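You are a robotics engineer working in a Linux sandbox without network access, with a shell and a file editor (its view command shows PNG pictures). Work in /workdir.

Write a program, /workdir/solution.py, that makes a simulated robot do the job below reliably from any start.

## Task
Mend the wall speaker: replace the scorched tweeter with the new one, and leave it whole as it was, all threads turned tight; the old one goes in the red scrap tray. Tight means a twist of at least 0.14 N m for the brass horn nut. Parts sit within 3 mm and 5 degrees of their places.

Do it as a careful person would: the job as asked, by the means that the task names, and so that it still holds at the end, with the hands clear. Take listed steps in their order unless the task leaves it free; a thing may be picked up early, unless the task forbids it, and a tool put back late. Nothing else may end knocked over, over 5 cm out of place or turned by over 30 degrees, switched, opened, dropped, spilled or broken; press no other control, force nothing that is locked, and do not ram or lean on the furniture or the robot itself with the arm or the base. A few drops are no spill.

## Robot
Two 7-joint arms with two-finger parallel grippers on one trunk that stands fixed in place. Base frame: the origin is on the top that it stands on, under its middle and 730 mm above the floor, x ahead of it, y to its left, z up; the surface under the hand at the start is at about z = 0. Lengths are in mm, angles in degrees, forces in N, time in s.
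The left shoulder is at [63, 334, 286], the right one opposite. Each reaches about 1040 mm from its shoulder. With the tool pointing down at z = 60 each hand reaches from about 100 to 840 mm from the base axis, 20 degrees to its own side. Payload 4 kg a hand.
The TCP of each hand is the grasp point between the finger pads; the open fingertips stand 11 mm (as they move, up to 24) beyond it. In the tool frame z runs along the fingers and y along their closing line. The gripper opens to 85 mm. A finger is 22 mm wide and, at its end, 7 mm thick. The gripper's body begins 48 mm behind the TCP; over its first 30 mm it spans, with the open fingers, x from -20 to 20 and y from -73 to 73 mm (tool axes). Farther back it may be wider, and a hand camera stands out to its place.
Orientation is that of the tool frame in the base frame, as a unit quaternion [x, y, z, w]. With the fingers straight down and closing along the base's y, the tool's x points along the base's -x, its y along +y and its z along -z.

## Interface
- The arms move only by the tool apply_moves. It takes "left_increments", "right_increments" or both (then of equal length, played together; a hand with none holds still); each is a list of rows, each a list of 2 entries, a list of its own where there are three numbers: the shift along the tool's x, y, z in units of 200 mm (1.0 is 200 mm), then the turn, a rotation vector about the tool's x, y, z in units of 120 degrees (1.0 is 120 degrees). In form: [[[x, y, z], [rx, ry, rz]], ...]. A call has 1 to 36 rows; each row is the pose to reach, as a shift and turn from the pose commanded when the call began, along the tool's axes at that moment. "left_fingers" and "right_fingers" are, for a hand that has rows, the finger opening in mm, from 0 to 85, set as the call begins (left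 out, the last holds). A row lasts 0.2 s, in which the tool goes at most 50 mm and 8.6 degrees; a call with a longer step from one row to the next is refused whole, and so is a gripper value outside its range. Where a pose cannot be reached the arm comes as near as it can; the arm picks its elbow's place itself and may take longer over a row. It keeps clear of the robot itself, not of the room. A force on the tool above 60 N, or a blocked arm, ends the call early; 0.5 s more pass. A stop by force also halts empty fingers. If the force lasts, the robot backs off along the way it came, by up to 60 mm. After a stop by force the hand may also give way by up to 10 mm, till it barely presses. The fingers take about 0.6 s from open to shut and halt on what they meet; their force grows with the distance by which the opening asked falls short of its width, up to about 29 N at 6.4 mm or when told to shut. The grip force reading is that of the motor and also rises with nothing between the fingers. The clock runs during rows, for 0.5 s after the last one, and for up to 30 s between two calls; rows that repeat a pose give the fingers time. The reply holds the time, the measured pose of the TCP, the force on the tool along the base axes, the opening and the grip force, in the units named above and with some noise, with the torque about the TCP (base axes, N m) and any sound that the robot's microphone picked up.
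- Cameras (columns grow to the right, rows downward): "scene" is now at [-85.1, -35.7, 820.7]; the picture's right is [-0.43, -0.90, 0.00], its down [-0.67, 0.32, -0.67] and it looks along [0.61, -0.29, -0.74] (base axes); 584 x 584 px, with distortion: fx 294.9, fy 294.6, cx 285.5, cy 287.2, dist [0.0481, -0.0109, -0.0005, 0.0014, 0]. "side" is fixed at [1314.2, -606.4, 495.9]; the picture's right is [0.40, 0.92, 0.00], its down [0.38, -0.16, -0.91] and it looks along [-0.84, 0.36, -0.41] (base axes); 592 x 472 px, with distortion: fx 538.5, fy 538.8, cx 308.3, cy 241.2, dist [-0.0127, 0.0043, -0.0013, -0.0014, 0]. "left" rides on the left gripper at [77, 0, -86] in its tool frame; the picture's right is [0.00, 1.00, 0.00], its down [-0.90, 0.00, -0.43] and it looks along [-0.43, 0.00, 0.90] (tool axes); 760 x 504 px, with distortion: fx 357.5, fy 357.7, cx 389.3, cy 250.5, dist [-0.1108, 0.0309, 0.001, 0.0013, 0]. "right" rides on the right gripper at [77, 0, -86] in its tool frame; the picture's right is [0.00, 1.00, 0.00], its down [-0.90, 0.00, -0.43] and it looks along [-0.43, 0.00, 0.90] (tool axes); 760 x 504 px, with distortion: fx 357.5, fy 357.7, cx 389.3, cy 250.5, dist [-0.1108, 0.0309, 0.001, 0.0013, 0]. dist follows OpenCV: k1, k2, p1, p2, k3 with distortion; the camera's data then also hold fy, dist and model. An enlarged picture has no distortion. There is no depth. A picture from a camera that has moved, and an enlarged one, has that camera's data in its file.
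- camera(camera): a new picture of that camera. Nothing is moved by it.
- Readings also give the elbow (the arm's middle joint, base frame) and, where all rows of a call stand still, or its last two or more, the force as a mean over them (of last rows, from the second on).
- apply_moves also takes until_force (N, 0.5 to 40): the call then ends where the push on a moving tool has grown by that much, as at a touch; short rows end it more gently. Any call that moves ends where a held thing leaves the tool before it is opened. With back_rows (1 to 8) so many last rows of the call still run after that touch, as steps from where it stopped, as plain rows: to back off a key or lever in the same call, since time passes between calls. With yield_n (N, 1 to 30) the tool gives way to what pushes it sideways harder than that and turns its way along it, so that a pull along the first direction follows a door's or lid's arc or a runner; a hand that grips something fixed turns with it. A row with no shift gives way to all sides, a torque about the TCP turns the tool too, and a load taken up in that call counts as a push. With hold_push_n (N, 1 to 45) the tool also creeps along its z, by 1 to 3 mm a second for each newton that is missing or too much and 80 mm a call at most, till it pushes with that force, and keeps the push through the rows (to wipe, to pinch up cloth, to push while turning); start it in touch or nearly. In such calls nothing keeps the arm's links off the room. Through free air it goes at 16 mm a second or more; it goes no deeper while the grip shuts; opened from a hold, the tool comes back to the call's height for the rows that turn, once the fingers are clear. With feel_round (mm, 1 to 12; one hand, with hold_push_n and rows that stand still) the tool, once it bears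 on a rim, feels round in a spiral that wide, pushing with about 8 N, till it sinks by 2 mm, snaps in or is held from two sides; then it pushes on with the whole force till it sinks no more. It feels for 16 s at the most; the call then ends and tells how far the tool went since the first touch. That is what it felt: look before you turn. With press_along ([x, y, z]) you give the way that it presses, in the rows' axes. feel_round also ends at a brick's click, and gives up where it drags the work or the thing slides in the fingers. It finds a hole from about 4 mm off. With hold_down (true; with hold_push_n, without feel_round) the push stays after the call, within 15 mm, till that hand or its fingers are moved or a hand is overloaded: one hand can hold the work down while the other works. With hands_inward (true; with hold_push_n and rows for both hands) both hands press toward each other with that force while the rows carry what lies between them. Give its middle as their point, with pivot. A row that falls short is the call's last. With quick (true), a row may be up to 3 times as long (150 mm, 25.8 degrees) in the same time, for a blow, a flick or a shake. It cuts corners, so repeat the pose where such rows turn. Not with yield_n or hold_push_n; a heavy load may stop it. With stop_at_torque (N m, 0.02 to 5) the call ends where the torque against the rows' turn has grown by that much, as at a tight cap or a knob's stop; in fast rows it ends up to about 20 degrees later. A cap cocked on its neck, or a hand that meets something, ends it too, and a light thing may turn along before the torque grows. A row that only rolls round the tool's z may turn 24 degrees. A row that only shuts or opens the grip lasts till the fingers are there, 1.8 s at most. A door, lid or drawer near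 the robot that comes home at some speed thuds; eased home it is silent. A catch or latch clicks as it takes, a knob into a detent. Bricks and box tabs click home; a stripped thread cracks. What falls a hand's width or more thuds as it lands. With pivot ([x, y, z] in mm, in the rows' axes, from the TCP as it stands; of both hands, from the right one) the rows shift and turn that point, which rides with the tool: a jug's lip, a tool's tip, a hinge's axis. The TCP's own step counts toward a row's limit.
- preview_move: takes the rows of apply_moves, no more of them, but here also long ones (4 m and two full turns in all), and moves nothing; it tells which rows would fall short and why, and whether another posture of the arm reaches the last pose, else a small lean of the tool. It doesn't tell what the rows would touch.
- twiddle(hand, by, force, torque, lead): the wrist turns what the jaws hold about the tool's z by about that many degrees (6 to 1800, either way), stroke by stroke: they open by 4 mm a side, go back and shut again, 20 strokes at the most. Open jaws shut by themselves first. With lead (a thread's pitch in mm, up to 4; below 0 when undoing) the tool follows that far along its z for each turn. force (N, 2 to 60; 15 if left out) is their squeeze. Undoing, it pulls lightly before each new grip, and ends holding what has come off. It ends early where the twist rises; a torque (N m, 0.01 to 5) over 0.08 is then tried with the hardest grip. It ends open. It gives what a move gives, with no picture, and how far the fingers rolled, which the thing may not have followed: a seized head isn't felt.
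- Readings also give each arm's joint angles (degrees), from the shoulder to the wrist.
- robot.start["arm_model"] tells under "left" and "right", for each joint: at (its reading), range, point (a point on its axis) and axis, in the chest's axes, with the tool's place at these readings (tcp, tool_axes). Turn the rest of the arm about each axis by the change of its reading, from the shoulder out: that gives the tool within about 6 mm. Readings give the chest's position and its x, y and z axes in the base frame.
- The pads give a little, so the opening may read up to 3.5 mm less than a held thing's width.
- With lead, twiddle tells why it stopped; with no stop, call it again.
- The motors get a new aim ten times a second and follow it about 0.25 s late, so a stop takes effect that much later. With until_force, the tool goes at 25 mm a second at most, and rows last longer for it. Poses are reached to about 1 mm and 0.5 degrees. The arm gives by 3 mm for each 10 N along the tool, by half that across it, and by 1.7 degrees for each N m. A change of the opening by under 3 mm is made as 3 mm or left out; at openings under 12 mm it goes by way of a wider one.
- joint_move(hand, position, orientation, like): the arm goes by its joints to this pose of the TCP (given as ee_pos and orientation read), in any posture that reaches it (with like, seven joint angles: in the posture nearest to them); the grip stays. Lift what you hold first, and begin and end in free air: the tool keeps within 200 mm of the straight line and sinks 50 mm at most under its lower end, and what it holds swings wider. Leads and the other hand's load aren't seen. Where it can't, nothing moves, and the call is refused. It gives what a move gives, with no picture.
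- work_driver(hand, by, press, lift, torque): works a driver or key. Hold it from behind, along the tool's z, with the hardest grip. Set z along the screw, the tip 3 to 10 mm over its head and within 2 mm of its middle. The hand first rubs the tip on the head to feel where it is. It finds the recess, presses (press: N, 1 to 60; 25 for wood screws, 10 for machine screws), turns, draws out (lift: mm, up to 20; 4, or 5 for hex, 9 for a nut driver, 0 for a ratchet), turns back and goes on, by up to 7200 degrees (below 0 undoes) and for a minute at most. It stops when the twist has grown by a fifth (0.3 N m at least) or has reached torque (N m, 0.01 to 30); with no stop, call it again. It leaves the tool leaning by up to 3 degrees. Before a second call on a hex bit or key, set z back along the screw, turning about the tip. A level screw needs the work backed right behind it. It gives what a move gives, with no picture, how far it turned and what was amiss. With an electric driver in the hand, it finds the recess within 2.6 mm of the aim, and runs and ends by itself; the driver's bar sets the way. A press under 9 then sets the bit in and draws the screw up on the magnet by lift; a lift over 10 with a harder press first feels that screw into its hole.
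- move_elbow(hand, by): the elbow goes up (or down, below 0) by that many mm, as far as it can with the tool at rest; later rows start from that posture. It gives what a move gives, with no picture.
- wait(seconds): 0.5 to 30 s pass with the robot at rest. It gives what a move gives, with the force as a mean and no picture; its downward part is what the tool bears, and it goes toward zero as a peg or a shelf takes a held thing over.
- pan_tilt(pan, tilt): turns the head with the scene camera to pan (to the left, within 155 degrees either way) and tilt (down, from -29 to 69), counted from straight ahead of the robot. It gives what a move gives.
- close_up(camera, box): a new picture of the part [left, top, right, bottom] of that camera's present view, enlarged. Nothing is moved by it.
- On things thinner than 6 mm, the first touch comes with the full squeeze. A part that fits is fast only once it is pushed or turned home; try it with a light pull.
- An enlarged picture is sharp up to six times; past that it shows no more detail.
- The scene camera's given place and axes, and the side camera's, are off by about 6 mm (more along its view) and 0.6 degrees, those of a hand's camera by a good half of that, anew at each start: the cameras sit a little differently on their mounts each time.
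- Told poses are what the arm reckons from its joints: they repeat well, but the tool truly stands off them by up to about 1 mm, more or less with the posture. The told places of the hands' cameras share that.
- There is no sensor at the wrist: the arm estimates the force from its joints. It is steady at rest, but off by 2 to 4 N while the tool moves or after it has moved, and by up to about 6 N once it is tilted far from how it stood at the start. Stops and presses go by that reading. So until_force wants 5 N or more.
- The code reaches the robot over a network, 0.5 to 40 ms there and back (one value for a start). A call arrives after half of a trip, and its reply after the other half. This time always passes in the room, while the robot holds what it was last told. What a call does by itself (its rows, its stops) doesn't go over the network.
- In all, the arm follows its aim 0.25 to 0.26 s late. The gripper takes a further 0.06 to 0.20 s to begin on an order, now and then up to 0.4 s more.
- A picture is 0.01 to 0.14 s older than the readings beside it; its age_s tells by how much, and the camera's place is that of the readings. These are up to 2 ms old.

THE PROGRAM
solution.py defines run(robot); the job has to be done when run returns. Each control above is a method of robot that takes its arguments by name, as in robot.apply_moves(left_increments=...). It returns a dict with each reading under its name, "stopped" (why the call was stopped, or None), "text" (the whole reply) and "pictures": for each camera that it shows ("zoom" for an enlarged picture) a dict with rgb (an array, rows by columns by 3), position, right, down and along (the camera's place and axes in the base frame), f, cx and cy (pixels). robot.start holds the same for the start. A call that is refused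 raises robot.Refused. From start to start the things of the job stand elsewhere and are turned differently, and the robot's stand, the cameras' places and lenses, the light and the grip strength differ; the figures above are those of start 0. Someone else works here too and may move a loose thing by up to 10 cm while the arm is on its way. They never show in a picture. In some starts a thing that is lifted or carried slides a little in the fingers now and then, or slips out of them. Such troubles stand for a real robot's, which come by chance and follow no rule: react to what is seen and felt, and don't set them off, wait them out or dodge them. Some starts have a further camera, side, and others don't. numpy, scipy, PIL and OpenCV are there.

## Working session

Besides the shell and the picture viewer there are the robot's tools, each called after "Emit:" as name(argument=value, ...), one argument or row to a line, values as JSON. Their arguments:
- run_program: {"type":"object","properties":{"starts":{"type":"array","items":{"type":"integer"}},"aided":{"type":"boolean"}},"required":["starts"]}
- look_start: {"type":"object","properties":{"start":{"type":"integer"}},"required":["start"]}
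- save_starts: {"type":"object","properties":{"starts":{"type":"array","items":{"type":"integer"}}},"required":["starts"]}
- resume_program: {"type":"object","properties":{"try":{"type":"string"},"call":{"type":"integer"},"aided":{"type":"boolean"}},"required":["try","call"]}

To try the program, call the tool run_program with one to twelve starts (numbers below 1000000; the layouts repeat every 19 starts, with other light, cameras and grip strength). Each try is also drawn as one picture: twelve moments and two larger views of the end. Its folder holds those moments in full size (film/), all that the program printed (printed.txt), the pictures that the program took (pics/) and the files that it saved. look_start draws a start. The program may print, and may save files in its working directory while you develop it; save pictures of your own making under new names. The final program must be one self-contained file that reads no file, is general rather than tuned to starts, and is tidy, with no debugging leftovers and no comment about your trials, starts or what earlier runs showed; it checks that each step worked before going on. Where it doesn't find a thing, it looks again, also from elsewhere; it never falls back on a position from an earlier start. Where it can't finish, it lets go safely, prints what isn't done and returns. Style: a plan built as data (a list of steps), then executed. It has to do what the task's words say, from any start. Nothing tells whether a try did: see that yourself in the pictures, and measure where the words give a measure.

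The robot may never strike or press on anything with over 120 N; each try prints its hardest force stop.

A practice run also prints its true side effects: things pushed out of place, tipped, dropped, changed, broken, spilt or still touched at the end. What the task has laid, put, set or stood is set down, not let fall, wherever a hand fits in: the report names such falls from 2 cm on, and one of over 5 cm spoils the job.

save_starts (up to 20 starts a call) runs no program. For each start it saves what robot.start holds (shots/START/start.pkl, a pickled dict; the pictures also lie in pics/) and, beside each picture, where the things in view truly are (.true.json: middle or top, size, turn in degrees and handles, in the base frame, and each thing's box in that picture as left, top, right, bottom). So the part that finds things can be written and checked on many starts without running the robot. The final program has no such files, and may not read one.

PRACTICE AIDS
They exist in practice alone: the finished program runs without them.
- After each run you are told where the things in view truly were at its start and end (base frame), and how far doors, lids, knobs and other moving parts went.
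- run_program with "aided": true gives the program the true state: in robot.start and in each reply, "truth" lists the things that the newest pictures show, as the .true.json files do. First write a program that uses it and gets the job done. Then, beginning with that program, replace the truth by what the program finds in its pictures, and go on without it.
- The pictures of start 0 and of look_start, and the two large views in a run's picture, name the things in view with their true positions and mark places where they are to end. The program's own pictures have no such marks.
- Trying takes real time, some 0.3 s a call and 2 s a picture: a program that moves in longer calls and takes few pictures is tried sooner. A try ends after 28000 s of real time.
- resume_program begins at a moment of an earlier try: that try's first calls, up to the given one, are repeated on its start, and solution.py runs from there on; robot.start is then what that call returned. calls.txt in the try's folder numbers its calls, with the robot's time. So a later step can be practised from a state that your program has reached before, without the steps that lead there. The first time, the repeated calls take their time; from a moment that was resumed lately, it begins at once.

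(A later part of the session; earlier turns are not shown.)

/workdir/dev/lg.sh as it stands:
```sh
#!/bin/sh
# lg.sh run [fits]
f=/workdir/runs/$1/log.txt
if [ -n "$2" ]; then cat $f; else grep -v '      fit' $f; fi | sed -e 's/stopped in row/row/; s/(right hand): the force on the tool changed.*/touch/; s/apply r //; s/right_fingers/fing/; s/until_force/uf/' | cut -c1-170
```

```bash
cd /workdir; python dev/one.py 049_start191:new_tweeter:62b,63b,64b,68b,72b,76b 2>&1 | tail -3; sh dev/lg.sh 049_start191 f | grep 'fit new tweeter p' | sed 's/ d \[.*\] sup/ sup/' | awk '$12>0.5' | head -30
```

```text
    f=fs[idx] if idx is not None else max(fs,key=lambda f:f['support'])
                                      ~~~^^^^^^^^^^^^^^^^^^^^^^^^^^^^^^
ValueError: max() iterable argument is empty
      fit new tweeter p2 [-353.4 -47.4 10.0 y-135.1 t0.0 0.0] sup 0.80 171 free 110001
      fit new tweeter p57 [-353.3 -47.1 10.0 y-60.0 t0.0 0.0] sup 0.90 182 free 110001
      fit new tweeter p58 [-353.4 -47.2 10.0 y-60.0 t0.0 0.0] sup 0.91 150 free 110001
      fit new tweeter p59 [-353.2 -46.9 10.0 y-60.0 t0.0 0.0] sup 0.86 141 free 110001
      fit new tweeter p60 [-353.1 -47.2 10.0 y-60.0 t-0.0 -0.0] sup 0.71 104 free 110001
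      fit new tweeter p60 [-353.0 -47.1 10.4 y-60.0 t-0.0 0.3] sup 0.71 104 free 111011
      fit new tweeter p62 [-11.1 0.5 65.9 y0.5 t-29.5 1.7] sup 0.60 218 free 111111
      fit new tweeter p64 [-13.7 -0.7 66.3 y0.6 t-34.4 -0.5] sup 0.69 168 free 111111
      fit new tweeter p62 [172.1 208.3 40.7 y-109.8 t22.3 -65.6] sup 0.56 131 free 111111
      fit new tweeter p62 [-10.8 0.3 65.7 y106.0 t10.1 26.8] sup 0.60 223 free 111111
      fit new tweeter p68 [-13.7 -0.1 66.1 y105.8 t10.6 32.5] sup 0.71 174 free 111111
      fit new tweeter p70 [-13.9 3.4 65.8 y2.3 t-33.9 6.2] sup 0.85 199 free 111111
      fit new tweeter p70 [-13.8 3.1 65.8 y2.1 t-33.8 5.7] sup 0.82 198 free 111111
      fit new tweeter p72 [-13.4 -0.2 65.9 y2.3 t-34.0 0.7] sup 0.69 171 free 111111
      fit new tweeter p70 [-13.3 3.6 65.5 y-134.5 t19.5 -26.1] sup 0.88 210 free 111111
      fit new tweeter p74 [-13.9 -0.3 66.6 y-131.6 t25.0 -22.6] sup 0.70 169 free 111111
      fit new tweeter p70 [4.9 -38.0 76.6 y159.3 t0.4 66.3] sup 0.67 4 free 111111
      fit new tweeter p70 [9.9 8.2 94.4 y-36.9 t20.0 32.2] sup 0.52 97 free 111111
      fit new tweeter p78 [-12.8 -1.9 65.3 y51.3 t-24.2 20.4] sup 0.61 151 free 111111
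      fit new tweeter p82 [-12.0 -0.0 65.2 y0.0 t-31.0 0.0] sup 0.60 206 free 111111
      fit new tweeter p84 [-13.6 -0.3 65.9 y-0.0 t-34.0 -0.5] sup 0.71 171 free 111111
      fit new tweeter p82 [-13.8 -5.6 64.4 y18.1 t-34.6 1.0] sup 0.59 152 free 111111
      fit new tweeter p82 [-12.2 -0.2 65.1 y-134.4 t23.4 -19.7] sup 0.77 191 free 111111
      fit new tweeter p82 [-12.9 -0.3 64.9 y-45.8 t-23.7 -21.5] sup 0.73 182 free 111111
      fit new tweeter p82 [-12.2 -0.1 65.1 y138.7 t24.6 18.4] sup 0.76 194 free 111111
      fit new tweeter p82 [-12.1 -0.1 65.1 y134.8 t22.9 19.9] sup 0.60 204 free 111111
      fit new tweeter p82 [-12.1 0.0 65.1 y-119.1 t16.6 -25.8] sup 0.78 199 free 111111
      fit new tweeter p86 [-13.1 -0.4 65.9 y-118.5 t17.7 -27.3] sup 0.70 168 free 111111
      fit new tweeter p82 [-13.0 -0.3 65.0 y143.9 t27.3 17.3] sup 0.74 186 free 111111
      fit new tweeter p82 [-12.0 -0.1 65.2 y-167.4 t30.4 -5.5] sup 0.78 193 free 111111
```

View /workdir/pics/ov.png

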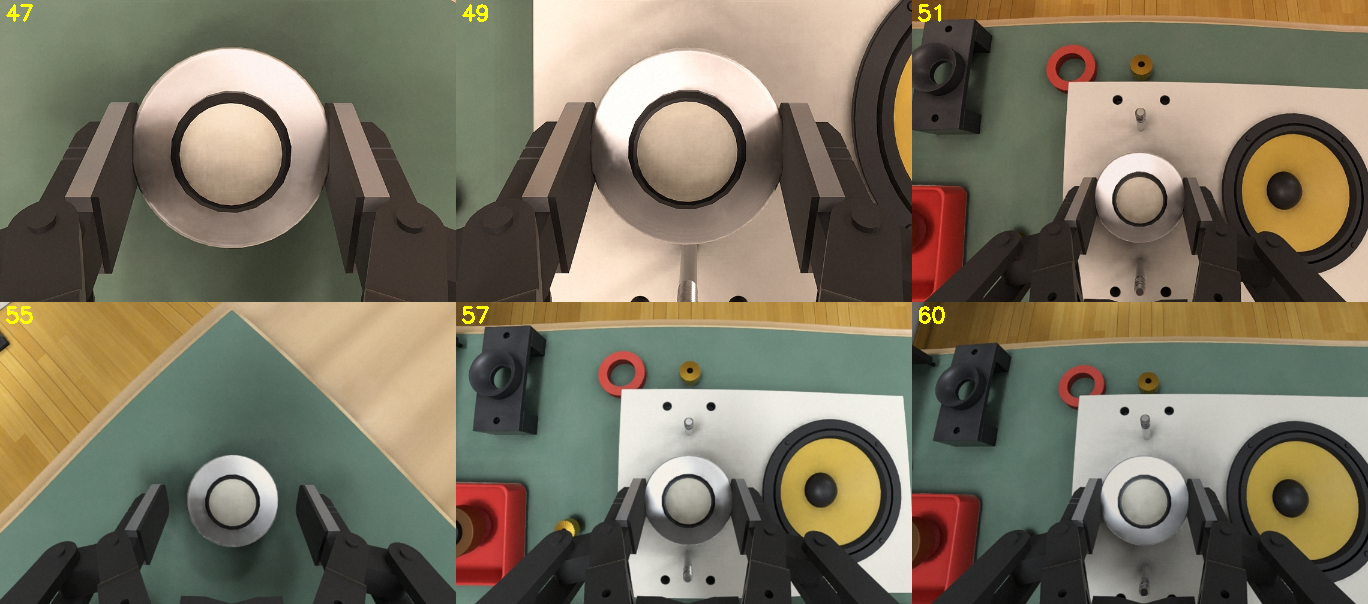

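```bash
cd /workdir; cat dev/ff.py; ls runs | sed 's/_start.*//' | uniq -c | tail -12 | tr '\n' ' '; grep -H 'found \[' runs/04[4-9]*/log.txt | awk '{print $1,$3,$4,$5,$6,$7,$8,$9,$10,$11,$12}' | sed 's/runs.//; s/.log.txt//' | awk '{x=$2; gsub(/\[/,"",x); if (x>-200 && x<65 && $3>-90 && $3<90) print}' | head -60
```

```text
# measures of the accepted finds of search
import sys
exec(open('/workdir/dev/ov.py').read().split("if __name__")[0])
def cases(runs):
    for run in runs:
        fits,files=load(run); pics=[]; name=None; lastseen=None
        for l in open(f'/workdir/runs/{run}/log.txt'):
            if ' PIC ' in l: pics.append(int(l.split()[2]))
            if l.startswith('> search'): name=l[9:].strip()
            if l.startswith('      found'):
                a,b=pics[-2:]; fs=[f for f in fits if f['pic']==a and f['name']==name and tuple(f['freedom'])==ANY_WAY]
                if not fs: continue
                yield run,name,a,b,fs,files,l.split('found')[1].split('cpu')[0]
def measures(name,P,shots,others):
    sh=shape(name); pts=carried(P,sh.points)
    odd=[oddness(s,sh,others)(pts).mean() for s in shots]
    d=np.min([o.distance(pts) for o in others],axis=0)
    return odd,(d<-2).mean(),d.min()
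if __name__=='__main__':
    seen=set()
    for run,name,a,b,fs,files,txt in cases(sys.argv[1:]):
        key=(run,name,tuple(np.round(np.array(txt.strip(' [').split()[:3],float)/8)))
        if key in seen: continue
        seen.add(key)
        others=[Body(shape(n),p) for n,p in fs[0]['others']]
        shots=[Shot(pic(files[n]),fs[0]['mount'],fs[0]['balance'],85) for n in (a,b)]
        sp=next(o.pose for o in others if o.shape is SPEAKER).copy(); sp[2,3]=0
        c=np.array(txt.strip(' [').split()[:3],float)
        near=[f for f in fs if norm(carried(inv(sp)@f['pose'],shape(name).middle)-c)<2.5] or fs
        f=max(near,key=lambda f:f['support'])
        odd,pen,dm=measures(name,f['pose'],shots,others)
        print(run[:3],run[9:],name[:9].ljust(9),a,'sup %.2f odd %5.2f %5.2f pen %.2f %5.1f'%(f['support'],*odd,pen,dm),c.round(),txt.split(']')[1],flush=True)
      1 038      10 039       1 040       1 041       1 042      11 043       1 044       1 045      10 046      11 047      12 048      11 049 045_start310: [-328.8 -80.5 35.8 y-168.8 t23.1 55.4] tilt 66 low 10.3
046_start155: [3.8 -87.1 98.4 y66.9 t-69.7 7.3] tilt 109 low 71.3
046_start155: [-49.8 89.4 32.0 y-37.1 t60.2 -22.0] tilt 71 low 6.7
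046_start155: [4.8 -89.6 102.7 y-164.4 t36.1 -46.5] tilt 111 low 75.4
046_start155: [-3.6 -79.7 79.7 y95.3 t-75.2 -1.5] tilt 105 low 52.4
046_start155: [1.3 -81.5 85.4 y3.4 t-16.5 67.2] tilt 105 low 58.1
046_start155: [14.7 54.2 109.3 y94.4 t-19.8 66.5] tilt 102 low 82.2
046_start156: [3.0 -87.2 98.4 y54.6 t-66.4 12.4] tilt 110 low 71.1
046_start156: [-7.5 -85.2 93.6 y-155.7 t49.1 -34.1] tilt 110 low 66.2
046_start156: [-8.8 -79.4 79.6 y-166.8 t42.1 -44.2] tilt 105 low 52.6
046_start158: [3.5 -83.8 72.2 y11.5 t-44.1 -43.8] tilt 79 low 46.6
046_start160: [-291.5 62.0 29.0 y104.6 t0.0 0.0] tilt 0 low 10.0
046_start160: [-62.1 1.7 89.1 y134.8 t2.5 -5.4] tilt 174 low 69.6
046_start163: [-24.3 -56.2 152.7 y101.6 t-0.3 0.0] tilt 0 low 133.6
047_start165: [-305.5 -84.5 29.0 y29.1 t0.0 0.0] tilt 0 low 10.0
047_start169: [0.0 0.0 73.0 y-0.0 t0.0 0.0] tilt 0 low 54.0
047_start170: [0.0 0.0 73.0 y-0.0 t0.0 0.0] tilt 0 low 54.0
047_start172: [146.9 31.5 29.0 y-30.6 t0.0 0.0] tilt 0 low 10.0
047_start175: [0.0 0.0 73.0 y-0.0 t0.0 0.0] tilt 0 low 54.0
048_start178: [0.0 -0.0 73.0 y0.0 t0.0 0.0] tilt 0 low 54.0
048_start181: [130.2 -43.7 47.2 y-179.9 t0.0 0.0] tilt 0 low 10.0
048_start183: [0.0 0.0 73.0 y0.0 t0.0 0.0] tilt 0 low 54.0
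048_start185: [0.0 -0.0 73.0 y-0.0 t0.0 0.0] tilt 0 low 54.0
048_start186: [-280.6 4.4 29.0 y-159.3 t0.0 0.0] tilt 0 low 10.0
049_start188: [0.0 0.0 98.2 y0.0 t0.0 0.0] tilt 0 low 61.0
049_start188: [123.7 43.6 21.7 y76.5 t0.0 0.0] tilt 0 low 10.0
049_start189: [220.5 -87.9 39.0 y-19.6 t89.7 0.1] tilt 90 low 12.5
049_start189: [0.3 48.4 115.8 y17.2 t0.0 0.6] tilt 1 low 104.0
049_start189: [241.5 27.2 37.0 y155.7 t-6.1 12.4] tilt 14 low 13.9
049_start190: [0.0 -48.0 109.7 y-0.0 t0.0 0.0] tilt 0 low 98.0
049_start190: [120.2 70.1 21.7 y-12.9 t0.0 0.0] tilt 0 low 10.0
049_start190: [106.2 7.9 19.6 y-14.7 t-0.4 73.1] tilt 73 low 9.5
049_start191: [287.9 -84.9 38.7 y12.0 t89.8 -0.0] tilt 90 low 12.3
049_start192: [-326.8 32.0 29.2 y-135.9 t2.9 4.9] tilt 174 low 9.7
049_start192: [-326.7 31.9 28.7 y-104.4 t0.3 5.3] tilt 175 low 9.2
049_start192: [-327.0 32.2 28.2 y-107.3 t0.5 5.7] tilt 174 low 8.7
049_start192: [143.7 -41.3 29.0 y8.2 t0.0 0.0] tilt 0 low 10.0
049_start194: [242.9 -81.0 47.1 y9.6 t0.0 0.0] tilt 0 low 10.0
049_start196: [41.5 -23.4 80.8 y89.9 t-14.9 -75.1] tilt 89 low 70.1
049_start196: [146.5 -15.4 69.1 y107.9 t-40.3 43.8] tilt 109 low 42.0
049_start196: [-341.3 -70.6 35.7 y-124.5 t-82.8 6.5] tilt 93 low 9.7
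049_start196: [141.3 23.1 76.7 y-62.5 t57.8 -27.4] tilt 106 low 49.6
049_start196: [143.5 -43.7 64.6 y91.5 t-0.9 71.5] tilt 109 low 37.3
049_start197: [246.1 -77.7 47.1 y179.9 t0.0 0.0] tilt 0 low 10.0
049_start197: [0.0 -0.0 73.0 y-0.0 t0.0 0.0] tilt 0 low 54.0
049_start198: [-266.3 57.2 36.1 y-126.7 t86.5 1.7] tilt 93 low 9.8
049_start198: [140.8 -29.6 36.6 y179.7 t1.0 -86.5] tilt 93 low 10.3
049_start198: [133.6 -25.7 29.0 y19.6 t0.0 0.0] tilt 0 low 10.0
049_start199: [147.0 -41.6 47.5 y174.2 t-0.8 -0.3] tilt 179 low 9.8
049_start199: [254.8 -85.2 38.7 y-111.8 t-88.4 1.3] tilt 91 low 9.9
049_start199: [-301.6 35.6 35.5 y-161.3 t65.7 1.6] tilt 66 low 10.2
```

```bash
cd /workdir; python dev/ff.py $(ls runs | grep -E '^04[6789]') 2>&1 | cut -c1-130 | grep -E 'tweet'; sh dev/lg.sh 049_start196 | awk '/PRACTICE DROP new/{c++} c>=1' | grep -E 'found|^!|pinch|^>|STOP|grip|^   +\[' | cut -c1-150 | head -70
```

```text
046 155 new tweet 16 sup 0.57 odd  0.73  0.70 pen 0.00  40.6 [-14. 148.  59.]  tilt 79 low 33.0 
046 155 new tweet 31 sup 0.55 odd  0.16  0.19 pen 0.01  -3.3 [  4. -87.  98.]  tilt 109 low 71.3 
046 155 new tweet 54 sup 0.69 odd -0.10 -0.00 pen 0.15 -17.8 [-50.  89.  32.]  tilt 71 low 6.7 
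046 155 new tweet 73 sup 0.63 odd  0.20  0.20 pen 0.01  -3.9 [  5. -90. 103.]  tilt 111 low 75.4 
046 155 new tweet 138 sup 0.69 odd  0.16  0.16 pen 0.09  -5.4 [ -4. -80.  80.]  tilt 105 low 52.4 
046 155 new tweet 151 sup 0.56 odd  0.14  0.19 pen 0.06  -4.7 [  1. -82.  85.]  tilt 105 low 58.1 
046 155 new tweet 168 sup 0.59 odd -0.06 -0.07 pen 0.29 -22.1 [-126.   81.   42.]  tilt 81 low 15.8 
046 155 new tweet 177 sup 0.56 odd  0.01  0.13 pen 0.10  -8.3 [ 15.  54. 109.]  tilt 102 low 82.2 
046 156 new tweet 18 sup 0.75 odd  0.03  0.01 pen 0.09  -6.1 [-14. -16. 116.]  tilt 106 low 88.5 
046 156 new tweet 26 sup 0.71 odd  0.08  0.07 pen 0.04  -5.4 [-16. -21. 121.]  tilt 105 low 94.1 
046 156 new tweet 34 sup 0.69 odd  0.06  0.05 pen 0.06  -4.0 [-15. -29. 116.]  tilt 105 low 89.2 
046 156 new tweet 48 sup 0.56 odd  0.13  0.16 pen 0.02  -3.5 [  3. -87.  98.]  tilt 110 low 71.1 
046 156 new tweet 55 sup 0.78 odd  0.13  0.13 pen 0.12  -5.9 [ -0. -79.  78.]  tilt 104 low 50.3 
046 156 new tweet 60 sup 0.57 odd  0.14  0.14 pen 0.01  -3.8 [ -8. -85.  94.]  tilt 110 low 66.2 
046 156 new tweet 75 sup 0.65 odd  0.11  0.11 pen 0.09  -5.2 [ -9. -79.  80.]  tilt 105 low 52.6 
046 158 new tweet 44 sup 0.91 odd  0.07  0.08 pen 0.39  -9.1 [  4. -84.  72.]  tilt 79 low 46.6 
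046 158 new tweet 128 sup 0.70 odd  0.76  0.66 pen 0.00  44.2 [-86. 151.  40.]  tilt 80 low 13.8 
046 158 new tweet 177 sup 0.74 odd -0.26 -0.21 pen 0.00  36.8 [ -9. 142.  52.]  tilt 109 low 25.0 
046 158 new tweet 182 sup 0.68 odd  0.68  0.77 pen 0.00  43.6 [-43. 151.  44.]  tilt 79 low 18.0 
046 159 new tweet 14 sup 0.89 odd  0.83  0.76 pen 0.00 109.2 [-326. -106.   29.]  tilt 0 low 10.0 
046 160 new tweet 14 sup 0.83 odd  0.80  0.84 pen 0.00  72.6 [-292.   62.   29.]  tilt 0 low 10.0 
046 160 new tweet 23 sup 0.70 odd  0.45  0.65 pen 0.00  -0.8 [-62.   2.  89.]  tilt 174 low 69.6 
046 160 new tweet 32 sup 0.78 odd  0.71  0.75 pen 0.00  19.6 [ 100. -100.   29.]  tilt 179 low 9.7 
046 160 new tweet 41 sup 0.55 odd  0.54  0.53 pen 0.00  89.5 [ 199. -116.   36.]  tilt 93 low 9.6 
046 162 new tweet 14 sup 0.69 odd  0.61  0.55 pen 0.00   0.4 [-132. -111.   35.]  tilt 66 low 9.7 
046 162 new tweet 19 sup 0.68 odd  0.62  0.55 pen 0.00   0.3 [-132. -111.   35.]  tilt 66 low 9.8 
046 163 new tweet 14 sup 0.92 odd  0.49  0.38 pen 0.00  -0.2 [-24. -56. 153.]  tilt 0 low 133.6 
047 165 new tweet 51 sup 0.88 odd  0.80  0.76 pen 0.00  86.8 [-306.  -84.   29.]  tilt 0 low 10.0 
047 165 new tweet 68 sup 0.68 odd  0.13  0.14 pen 0.10  -5.4 [-0. -0. 73.]  tilt 0 low 54.0 
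047 166 old tweet 44 sup 0.91 odd  0.69  0.80 pen 0.10  -5.3 [-0.  0. 73.]  tilt 0 low 54.0 
047 169 new tweet 53 sup 0.67 odd  0.12  0.17 pen 0.10  -5.7 [ 0.  0. 73.]  tilt 0 low 54.0 
047 170 new tweet 59 sup 0.70 odd  0.14  0.16 pen 0.10  -5.0 [ 0.  0. 73.]  tilt 0 low 54.0 
047 172 old tweet 44 sup 0.79 odd  0.81  0.75 pen 0.00  -1.0 [147.  32.  29.]  tilt 0 low 10.0 
047 175 new tweet 53 sup 0.68 odd  0.12  0.14 pen 0.10  -5.0 [ 0.  0. 73.]  tilt 0 low 54.0 
048 177 new tweet 49 sup 0.86 odd  0.84  0.79 pen 0.00  38.7 [-243. -125.   29.]  tilt 0 low 10.0 
048 178 old tweet 45 sup 0.97 odd  0.75  0.72 pen 0.10  -4.1 [ 0. -0. 73.]  tilt 0 low 54.0 
048 183 new tweet 54 sup 0.66 odd  0.14  0.17 pen 0.10  -4.8 [ 0.  0. 73.]  tilt 0 low 54.0 
048 185 new tweet 55 sup 0.69 odd  0.13  0.17 pen 0.10  -5.3 [ 0. -0. 73.]  tilt 0 low 54.0 
048 186 new tweet 52 sup 0.83 odd  0.80  0.83 pen 0.00  62.0 [-281.    4.   29.]  tilt 0 low 10.0 
049 189 old tweet 75 sup 0.82 odd  0.88  0.87 pen 0.00  -0.1 [242.  27.  37.]  tilt 14 low 13.9 
049 192 new tweet 52 sup 0.80 odd  0.79  0.85 pen 0.00 108.1 [-327.   32.   29.]  tilt 174 low 9.7 
049 192 new tweet 73 sup 0.80 odd  0.72  0.72 pen 0.00  16.1 [ 99. -43.  30.]  tilt 178 low 10.9 
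049 192 new tweet 82 sup 0.81 odd  0.76  0.77 pen 0.00  15.3 [ 98. -54.  30.]  tilt 173 low 9.9 
049 192 new tweet 91 sup 0.91 odd  0.72  0.74 pen 0.00   9.8 [144. -41.  29.]  tilt 0 low 10.0 
049 196 new tweet 87 sup 0.57 odd  0.80  0.75 pen 0.00  -1.1 [146. -15.  69.]  tilt 109 low 42.0 
049 196 new tweet 132 sup 0.56 odd  0.55  0.58 pen 0.00 121.9 [-341.  -71.   36.]  tilt 93 low 9.7 
049 196 new tweet 260 sup 0.59 odd  0.70  0.79 pen 0.00  -1.6 [141.  23.  77.]  tilt 106 low 49.6 
049 196 new tweet 280 sup 0.56 odd  0.85  0.78 pen 0.00  -0.7 [144. -44.  65.]  tilt 109 low 37.3 
049 197 new tweet 81 sup 0.69 odd  0.13  0.15 pen 0.10  -5.2 [ 0. -0. 73.]  tilt 0 low 54.0 
049 198 new tweet 61 sup 0.62 odd  0.57  0.55 pen 0.00  48.0 [-266.   57.   36.]  tilt 93 low 9.8 
049 198 new tweet 70 sup 0.58 odd  0.50  0.54 pen 0.00  20.9 [141. -30.  37.]  tilt 93 low 10.3 
049 198 new tweet 79 sup 0.91 odd  0.78  0.79 pen 0.00  25.1 [134. -26.  29.]  tilt 0 low 10.0 
049 199 new tweet 64 sup 0.62 odd  0.52  0.49 pen 0.00  87.2 [-302.   36.   36.]  tilt 66 low 10.2 
!  insert Trouble('practice drop')
!  fit_part Trouble('practice drop')
> recover new tweeter
> let_go
> fit_part new tweeter
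> approach new tweeter
> search new tweeter
      found [146.5 -15.4 69.1 y107.9 t-40.3 43.8] tilt 109 low 42.0 cpu 144.5
> best_grasp new tweeter
      pinch 0 [157.0 -15.1 78.4 y-178.8 t18.7 0.0] 76 cpu 0.3
  c319 t1052 [164.3 -15.8 99.3 y-178.7 t18.4 -0.0] o76.3 F [-0.4, -0.3, 1.7] q3 5 q5 28 q7 -84 {'uf': 6} STOP row 6 touch
  c320 t1053 [163.8 -15.2 99.2 y-178.7 t18.6 -0.1] o76.3 F [-0.2, -0.9, 1.2] q3 5 q5 28 q7 -84 {'uf': 6} STOP row 3 touch
> approach new tweeter
> best_grasp new tweeter
      pinch 0 [157.0 -15.1 78.4 y-178.8 t18.7 0.0] 76 cpu 0.3
  c327 t1063 [164.0 -15.4 99.2 y-179.0 t18.6 0.1] o76.0 F [0.2, -0.4, 1.4] q3 6 q5 27 q7 -83 {'uf': 6} STOP row 6 touch
  c328 t1064 [163.8 -15.6 99.2 y-179.0 t18.6 0.1] o76.0 F [-0.6, -1.0, 2.0] q3 6 q5 27 q7 -83 {'uf': 6} STOP row 3 touch
> approach new tweeter
> best_grasp new tweeter
      pinch 0 [157.0 -15.1 78.4 y-178.8 t18.7 0.0] 76 cpu 0.3
  c335 t1073 [164.1 -14.9 98.8 y-178.8 t19.0 0.1] o76.0 F [0.1, 0.3, 0.6] q3 7 q5 27 q7 -83 {'uf': 6} STOP row 7 touch
  c336 t1074 [164.0 -15.1 98.7 y-178.8 t19.0 0.1] o76.0 F [-0.2, -0.1, 0.4] q3 7 q5 27 q7 -83 {'uf': 6} STOP row 3 touch
> approach new tweeter
> best_grasp new tweeter
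      pinch 0 [157.0 -15.1 78.4 y-178.8 t18.7 0.0] 76 cpu 0.3
  c344 t1085 [164.1 -15.6 98.6 y-178.8 t18.6 0.0] o76.3 F [1.4, -0.6, 2.2] q3 7 q5 26 q7 -82 {'uf': 6} STOP row 6 touch
  c345 t1086 [164.1 -15.3 98.6 y-178.8 t18.6 0.0] o76.0 F [1.9, 0.1, 2.9] q3 8 q5 25 q7 -82 {'uf': 6} STOP row 3 touch
!  fit_part Trouble('the hand does not get round the new tweeter')
> recover new tweeter
> let_go
> fit_part new tweeter
> approach new tweeter
> search new tweeter
      found [-341.3 -70.6 35.7 y-124.5 t-82.8 6.5] tilt 93 low 9.7 cpu 266.3
> best_grasp new tweeter
      pinch 1 [-322.0 -53.6 71.6 y-151.7 t34.9 -3.1] 36 cpu 0.1
> close_on new tweeter
     grip [  0.12 -21.86  43.99] lean 90.3 seen [ -0.15 -21.63  44.08]
> stand_up new tweeter
> lay_aside new tweeter
> free_spot new tweeter
      [244.8 -114.1 35.8 y90.0 t0.0 -90.0] tool [223.2 -110.2 79.7 y-90.2 t4.8 0.3] cpu 1.1
> put
> check_grip
     grip [  0.12 -21.86  43.99] lean 90.3 seen [ -0.15 -21.63  44.08]
  c441 t1448 [223.4 -109.6 79.9 y-90.2 t4.8 0.1] o12.1 F [-0.1, 0.1, 1.4] q3 -2 q5 -1 q7 28 {'uf': 5} STOP row 8 touch
  c442 t1449 [223.4 -109.6 79.9 y-90.2 t4.8 0.1] o12.1 F [0.2, 0.1, 1.5] q3 -2 q5 -1 q7 28 {'uf': 5} STOP row 3 touch
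> let_go
> search new tweeter
!  search Trouble('the new tweeter is not to be seen')
!  put Trouble('the new tweeter is not to be seen')
!  lay_aside Trouble('the new tweeter is not to be seen')
!  stand_up Trouble('the new tweeter is not to be seen')
!  fit_part Trouble('the new tweeter is not to be seen')
> recover new tweeter
> let_go
> fit_part new tweeter
> approach new tweeter
> search new tweeter
      found [141.3 23.1 76.7 y-62.5 t57.8 -27.4] tilt 106 low 49.6 cpu 385.0
> best_grasp new tweeter
      pinch 1 [156.0 23.4 118.3 y-88.8 t-0.0 15.6] 36 cpu 0.3
> close_on new tweeter
!  close_on Trouble('the fingers have missed the new tweeter')
!  fit_part Trouble('the fingers have missed the new tweeter')
> recover new tweeter
> let_go
> fit_part new tweeter
> approach new tweeter
> search new tweeter
```

```bash
cd /workdir; sh dev/lg.sh 049_start196 | awk '/=== step 2/{c++} c>=1' | awk '/PRACTICE DROP new/{exit} 1' | grep -E 'found|^!|^> (search|put|lay|free)|PRACT|^   +\[' | cut -c1-150 | head -40; sh dev/lg.sh 049_start196 f | awk '/c442 /{c++} c>=1' | grep -E 'PIC|fit new' | awk '/PIC/{print} /fit/{ if ($(NF-3)>0.45) print}' | sed 's/ d \[.*\] sup/ sup/' | head -24
```

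```text
> lay_aside guard
> free_spot guard
      [306.6 -100.0 10.0 y-0.0 t0.0 0.0] tool [306.6 -99.9 85.3 y-89.9 t-0.1 -0.1] cpu 0.3
> put
## PRACTICE DROP guard [306.8 -100.3 50.5 y0.1 t-0.1 -0.1]
!  put Trouble('practice drop')
!  lay_aside Trouble('practice drop')
> lay_aside guard
> search guard
      found [307.2 -99.2 47.2 y0.7 t0.0 0.0] tilt 0 low 10.0 cpu 21.9
> free_spot guard
      [109.1 49.1 10.0 y-0.0 t0.0 -0.0] tool [109.2 48.6 85.0 y-90.0 t0.1 0.0] cpu 0.4
> put
> lay_aside first nut
> free_spot first nut
      [-0.6 -118.8 10.0 y-0.0 t-0.0 0.0] tool [-0.7 -117.3 45.5 y-90.1 t0.1 -0.7] cpu 0.9
> put
> lay_aside second nut
> free_spot second nut
      [123.4 -64.9 10.0 y-0.0 t-0.0 -0.0] tool [123.6 -65.2 45.8 y-90.0 t0.0 0.2] cpu 1.4
> put
## PRACTICE DROP second nut [68.4 -14.4 134.3 y0.2 t0.2 0.0]
!  put Trouble('practice drop')
!  lay_aside Trouble('practice drop')
> lay_aside second nut
> search second nut
      found [41.5 -23.4 80.8 y89.9 t-14.9 -75.1] tilt 89 low 70.1 cpu 14.7
> free_spot second nut
      [226.1 -17.6 20.4 y-180.0 t0.0 -90.0] tool [226.0 -28.6 36.0 y90.0 t0.0 0.0] cpu 1.6
> put
> search second nut
      found [-1.6 -119.1 33.0 y161.6 t3.3 12.3] tilt 167 low 19.6 cpu 12.8
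> lay_aside horn plate
> free_spot horn plate
      [306.4 -110.3 10.0 y-0.0 t-0.0 -0.0] tool [306.5 -110.3 48.1 y-90.3 t-0.1 0.0] cpu 0.4
> put
> lay_aside spacer ring
> free_spot spacer ring
      [88.6 -119.2 10.0 y0.0 t-0.0 0.0] tool [88.5 -119.3 30.9 y-89.9 t-0.0 -0.3] cpu 0.7
> put
  c447 PIC 139 zoom 1.0
  c449 PIC 140 zoom 1.0
      fit new tweeter p139 [134.7 -36.6 67.4 y-51.8 t60.2 15.7] sup 0.52 215 free 111111
      fit new tweeter p139 [135.4 -36.9 68.1 y47.8 t-57.7 19.6] sup 0.50 212 free 111111
      fit new tweeter p139 [127.8 -36.9 67.5 y32.4 t-48.5 31.2] sup 0.48 179 free 111111
      fit new tweeter p139 [135.0 -38.8 71.8 y81.7 t-65.4 3.6] sup 0.49 187 free 111111
      fit new tweeter p139 [135.4 -39.0 72.4 y-45.0 t57.9 19.4] sup 0.46 180 free 111111
      fit new tweeter p139 [130.7 -36.3 66.5 y-0.6 t4.4 65.0] sup 0.49 207 free 111111
      fit new tweeter p139 [133.4 -57.9 95.8 y144.4 t10.2 16.8] sup 0.46 151 free 111111
      fit new tweeter p139 [125.9 -46.6 81.1 y30.9 t58.3 4.5] sup 0.48 146 free 111111
      fit new tweeter p139 [135.0 -35.1 64.1 y2.3 t-2.0 65.4] sup 0.49 207 free 111111
      fit new tweeter p139 [126.4 -37.0 86.8 y-77.8 t-0.3 -80.7] sup 0.46 153 free 111111
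      fit new tweeter p139 [123.0 -46.6 76.8 y-43.2 t49.3 -23.0] sup 0.50 161 free 111111
      fit new tweeter p139 [122.8 -38.0 77.8 y-60.0 t35.5 -39.4] sup 0.57 190 free 111111
  c451 PIC 141 zoom 2.2
  c453 PIC 142 zoom 2.2
  c455 PIC 143 zoom 2.2
  c457 PIC 144 zoom 2.3
  c459 PIC 145 zoom 2.2
  c461 PIC 146 zoom 2.3
  c463 PIC 147 zoom 2.2
  c465 PIC 148 zoom 2.3
  c467 PIC 149 zoom 1.0
  c469 PIC 150 zoom 1.0
```

```bash
cd /workdir; cat dev/ov.py | head -40; sh dev/lg.sh 049_start196 f | grep -nE 'fit guard' | sed 's/ d \[.*\] sup/ sup/' | tail -5;  sh dev/lg.sh 049_start196 | grep -E 'PIC|=== step|PRACT|found' | awk '/PIC/{printf "%s ", $3; next} {print ""; print}' | cut -c1-150 | head -60
```

```text
# ov.py run pic[,pic..] : overlay the fits of these pictures
import sys,pickle,json,glob
exec(''.join(open('/workdir/src/'+f).read() for f in ('a_model.py','b_vision.py')))
from PIL import Image
def load(run):
    run='/workdir/runs/'+run+'/'
    fits=pickle.load(open(run+'fits.pkl','rb'))
    files=[f for f in sorted(glob.glob(run+'pics/*.png')) if '/000_' not in f]
    ns=[int(l.split()[2]) for l in open(run+'log.txt') if ' PIC ' in l]
    return fits,dict(zip(ns[::-1],files[::-1]))
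def pic(f):
    d=json.load(open(f[:-3]+'json')); d['rgb']=np.array(Image.open(f).convert('RGB')); return d
def shape(n): return SPEAKER if n=='speaker' else TRAY if n=='tray' else PARTS[n].shape
def draw(shot,name,P,im,col,others=()):
    s=shape(name); q=carried(P,s.edges[:,:3]); d=cast(shot.eye,q,[*others,Body(s,P),shot.hand])[0]; ok=d>norm(q-shot.eye,axis=1)-1.5
    for x in shot.pixels(q[ok]): cv2.circle(im,tuple(int(v*16) for v in x),12,col,-1,cv2.LINE_AA,4)
if __name__=='__main__':
    fits,files=load(sys.argv[1]); ims=[]
    for n in map(int,sys.argv[2].split(',')):
        im=np.ascontiguousarray((255*(pic(files[n])['rgb'][:,:,::-1]/255.)**.75).astype(np.uint8))
        fs=[f for f in fits if f['pic']==n]
        for name in {f['name'] for f in fs}:
            if len(sys.argv)>3: break
            f=max((f for f in fs if f['name']==name),key=lambda f:f['support'])
            draw(Shot(pic(files[n]),f['mount'],f['balance'],f['opening']),name,f['pose'],im,(0,255,0) if f['support']>.55 else (0,0,255))
        cv2.putText(im,str(n),(5,20),0,.7,(0,255,255),2); ims.append(cv2.resize(im,(608,403),interpolation=cv2.INTER_AREA))
    if len(ims)>1 and len(ims)%2: ims.append(ims[0]*0)
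    out=ims[0] if len(ims)==1 else np.vstack([np.hstack(ims[i:i+2]) for i in range(0,len(ims),2)])
    cv2.imwrite('/workdir/pics/ov.png',out)
182:      fit guard p22 [109.2 49.4 10.0 y-0.0 t0.0 -0.0] sup 0.94 151 free 110001
354:      fit guard p36 [109.4 48.8 10.0 y-1.7 t0.0 -0.0] sup 0.69 82 free 110001
1087:      fit guard p87 [102.8 47.8 10.0 y1.6 t0.0 -0.0] sup 0.21 34 free 110001
4914:      fit guard p260 [116.6 47.4 10.0 y-0.9 t0.0 -0.0] sup 0.27 52 free 110001
5349:      fit guard p280 [122.3 46.4 10.0 y-15.7 t0.0 -0.0] sup 0.18 17 free 110001

=== step 0 call 0

=== step 1 call 3
1 2 3 4 5 6 7 
=== step 2 call 22
8 9 10 11 
## PRACTICE DROP guard [306.8 -100.3 50.5 y0.1 t-0.1 -0.1]
12 
=== step 2 call 43
13 14 15 16 
      found [307.2 -99.2 47.2 y0.7 t0.0 0.0] tilt 0 low 10.0 cpu 21.9
17 18 19 20 21 22 
=== step 3 call 72
23 24 25 26 27 28 
=== step 4 call 113
29 30 31 32 
## PRACTICE DROP second nut [68.4 -14.4 134.3 y0.2 t0.2 0.0]
33 
=== step 4 call 145
34 35 36 37 
      found [41.5 -23.4 80.8 y89.9 t-14.9 -75.1] tilt 89 low 70.1 cpu 14.7
38 39 40 41 42 43 44 45 46 47 48 
      found [-1.6 -119.1 33.0 y161.6 t3.3 12.3] tilt 167 low 19.6 cpu 12.8

=== step 5 call 189
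49 50 51 52 53 54 
=== step 6 call 210
55 56 57 58 59 60 
=== step 7 call 231
61 62 63 64 65 66 67 
=== step 8 call 256
68 69 70 71 
## PRACTICE DROP new tweeter [-329.2 -108.6 57.6 y-60.1 t-0.1 -0.1]
72 
=== step 8 call 279
73 74 75 76 77 78 79 80 81 82 83 84 85 86 87 88 
      found [146.5 -15.4 69.1 y107.9 t-40.3 43.8] tilt 109 low 42.0 cpu 144.5
89 90 91 92 93 94 95 96 97 
=== step 8 call 353
98 99 100 101 102 103 104 105 106 107 108 109 110 111 112 113 114 115 116 117 118 119 120 121 122 123 124 125 126 127 128 129 130 131 132 133 
      found [-341.3 -70.6 35.7 y-124.5 t-82.8 6.5] tilt 93 low 9.7 cpu 266.3
134 135 136 137 138 139 140 141 142 143 144 145 146 147 148 149 150 151 152 153 154 155 156 157 158 159 160 161 162 163 164 165 166 167 168 169 170 17
=== step 8 call 591
208 209 210 211 212 213 214 215 216 217 218 219 220 221 222 223 224 225 226 227 228 229 230 231 232 233 234 235 236 237 238 239 240 241 242 243 244 24
      found [141.3 23.1 76.7 y-62.5 t57.8 -27.4] tilt 106 low 49.6 cpu 385.0
262 263 264 265 
=== step 8 call 719
266 267 268 269 270 271 272 273 274 275 276 277 278 279 280 281 
      found [143.5 -43.7 64.6 y91.5 t-0.9 71.5] tilt 109 low 37.3 cpu 122.4
282 283 284 285 286 287 288 289 
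```

```bash
cd /workdir; python dev/ov.py 049_start196 36,39,42,43,45,46,73,139 x
```

```text
(no output)
```

View /workdir/pics/ov.png

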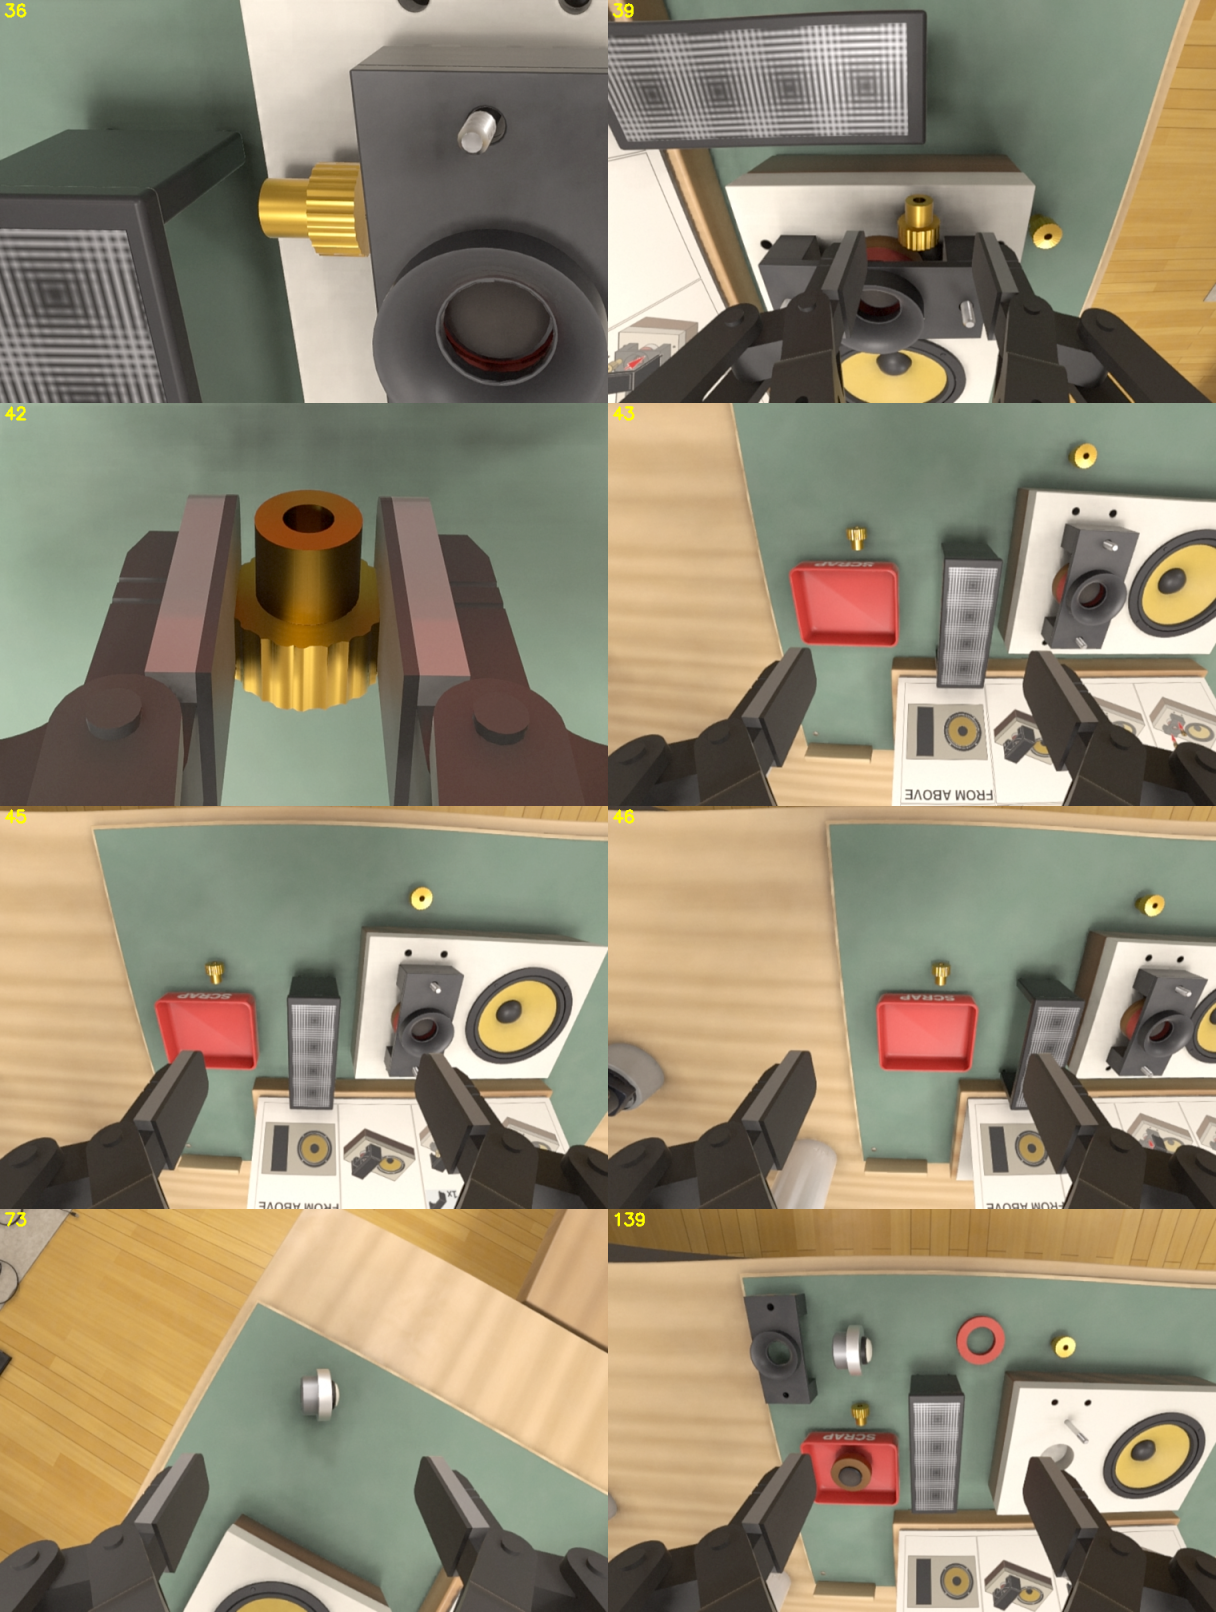

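```bash
cd /workdir; for p in 45 47; do sh dev/lg.sh 049_start196 f | grep "fit second nut p$p " | sed 's/ d \[.*\] sup/ sup/; s/free.*//' | awk '{print $(NF-1), $0}' | sort -r | head -5 | cut -d' ' -f8-; done; for p in 73 75 77 139 141 143; do sh dev/lg.sh 049_start196 f | grep "fit new tweeter p$p " | sed 's/ d \[.*\] sup/ sup/; s/free.*//' | awk '{print $(NF-1), $0}' | sort -r | head -3 | cut -d' ' -f8-; done; sh dev/lg.sh 049_start196 f | grep -E "fit new tweeter p(139|14[0-9]|15[0-9]) \[2[3-5]" | sed 's/ d \[.*\] sup/ sup/; s/free.*//' | head -8
```

```text
fit new tweeter p73 [-332.7 -86.8 34.4 y29.6 t0.3 -87.6] sup 0.68 268 
fit new tweeter p73 [-332.7 -86.8 34.3 y-150.3 t-0.3 87.7] sup 0.67 272 
fit new tweeter p73 [-332.7 -86.8 34.3 y-150.3 t-0.3 87.7] sup 0.67 272 
fit new tweeter p75 [-332.0 -87.0 36.2 y-141.8 t-69.1 20.7] sup 0.53 198 
fit new tweeter p75 [-332.0 -86.9 36.2 y-150.5 t15.9 73.8] sup 0.53 192 
fit new tweeter p75 [-331.9 -86.9 36.3 y-149.6 t-0.3 87.0] sup 0.52 194 
fit new tweeter p77 [-332.0 -87.2 35.8 y-149.7 t-0.3 87.0] sup 0.54 204 
fit new tweeter p77 [-331.9 -87.1 35.9 y-4.6 t-84.8 -4.2] sup 0.53 202 
fit new tweeter p77 [-331.6 -87.9 37.1 y-149.7 t-0.5 84.7] sup 0.49 194 
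fit new tweeter p139 [122.8 -38.0 77.8 y-60.0 t35.5 -39.4] sup 0.57 190 
fit new tweeter p139 [134.7 -36.6 67.4 y-51.8 t60.2 15.7] sup 0.52 215 
fit new tweeter p139 [135.4 -36.9 68.1 y47.8 t-57.7 19.6] sup 0.50 212 
fit new tweeter p141 [122.8 -38.3 79.3 y-56.6 t33.2 -38.5] sup 0.41 109 
fit new tweeter p141 [125.4 -45.8 73.3 y-97.9 t52.5 -35.5] sup 0.39 135 
fit new tweeter p141 [153.2 -48.5 73.7 y103.2 t0.1 -86.5] sup 0.37 121 
fit new tweeter p143 [158.6 -47.6 67.8 y-82.1 t-0.0 87.5] sup 0.35 119 
fit new tweeter p143 [157.4 -56.4 54.5 y42.2 t76.1 -11.0] sup 0.35 122 
fit new tweeter p143 [150.5 -60.0 87.7 y-77.4 t-32.1 21.6] sup 0.35 111 
```

```bash
cd /workdir; sh dev/lg.sh 049_start196 f | awk '/PIC 45 /{c++} c>=1' | awk '/found/{exit} 1' | sed 's/ d \[.*\] sup/ sup/; s/free.*//' | awk '/fit/{ if ($NF>0 && $(NF-1)>0.33) print; next} {print}' | cut -c1-110 | head -24; python dev/one.py 049_start196:new_tweeter:73b,75b,77b,132b 049_start198:new_tweeter:61b,70b
```

```text
  c183 PIC 45 zoom 1.0
  c184 t727 [250.1 -69.6 260.2 y-89.9 t-0.2 -0.1] o85.1 F [-0.5, -1.0, 0.5] q3 -3 q5 1 q7 24 {'fing': 85.0}  
  c185 PIC 46 zoom 1.0
      fit first nut p45 [-7.9 62.4 103.8 y5.8 t-23.2 25.3] sup 0.49 18 
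      fit first nut p45 [12.0 43.3 117.7 y5.1 t36.0 -12.5] sup 0.46 24 
      fit first nut p45 [1.9 -120.4 38.6 y98.1 t11.0 -20.8] sup 0.85 98 
      fit first nut p45 [-1.2 -114.8 8.9 y139.9 t6.0 -10.4] sup 1.00 38 
      fit first nut p45 [225.9 -34.0 10.1 y107.6 t-4.3 3.4] sup 0.60 116 
      fit first nut p45 [2.9 -115.0 37.2 y41.2 t-27.8 -8.5] sup 0.70 89 
      fit first nut p45 [-0.0 -119.5 36.9 y87.2 t1.5 -16.4] sup 0.80 68 
      fit first nut p45 [-2.5 -119.2 10.0 y-7.2 t-5.2 -0.7] sup 0.94 136 
      fit first nut p45 [230.2 -34.2 10.2 y-22.9 t16.4 0.9] sup 0.56 114 
      fit first nut p45 [225.8 -16.5 8.1 y49.5 t45.1 22.7] sup 0.61 124 
      fit first nut p45 [220.7 -31.3 43.7 y-107.9 t0.9 -15.8] sup 0.61 132 
      fit first nut p45 [223.2 -41.6 27.9 y58.8 t55.9 -6.0] sup 0.50 106 
      fit first nut p45 [-3.8 -118.2 9.0 y9.7 t-6.5 3.8] sup 0.97 120 
      fit first nut p45 [226.1 -16.7 7.8 y-153.9 t-28.0 -39.0] sup 0.58 127 
      fit first nut p45 [-3.2 -118.6 10.0 y-9.2 t-6.3 0.7] sup 0.98 100 
      fit first nut p45 [2.0 -120.5 38.7 y143.1 t23.1 -6.8] sup 0.87 110 
      fit first nut p45 [225.5 -16.6 8.6 y175.5 t9.6 -52.2] sup 0.63 140 
      fit first nut p45 [224.7 -40.2 29.5 y-20.7 t-10.2 -45.1] sup 0.50 109 
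  c186 t736 [-72.7 -118.2 148.9 y-89.9 t-0.2 -0.1] o85.1 F [2.3, -0.7, 1.5] q3 -1 q5 1 q7 48 {'fing': 85.0}  
  c187 PIC 47 zoom 2.2
  c188 t738 [67.9 -118.5 148.8 y-89.9 t-0.0 0.1] o85.1 F [0.3, 0.8, 1.0] q3 0 q5 0 q7 40 {'fing': 85.0}  
```

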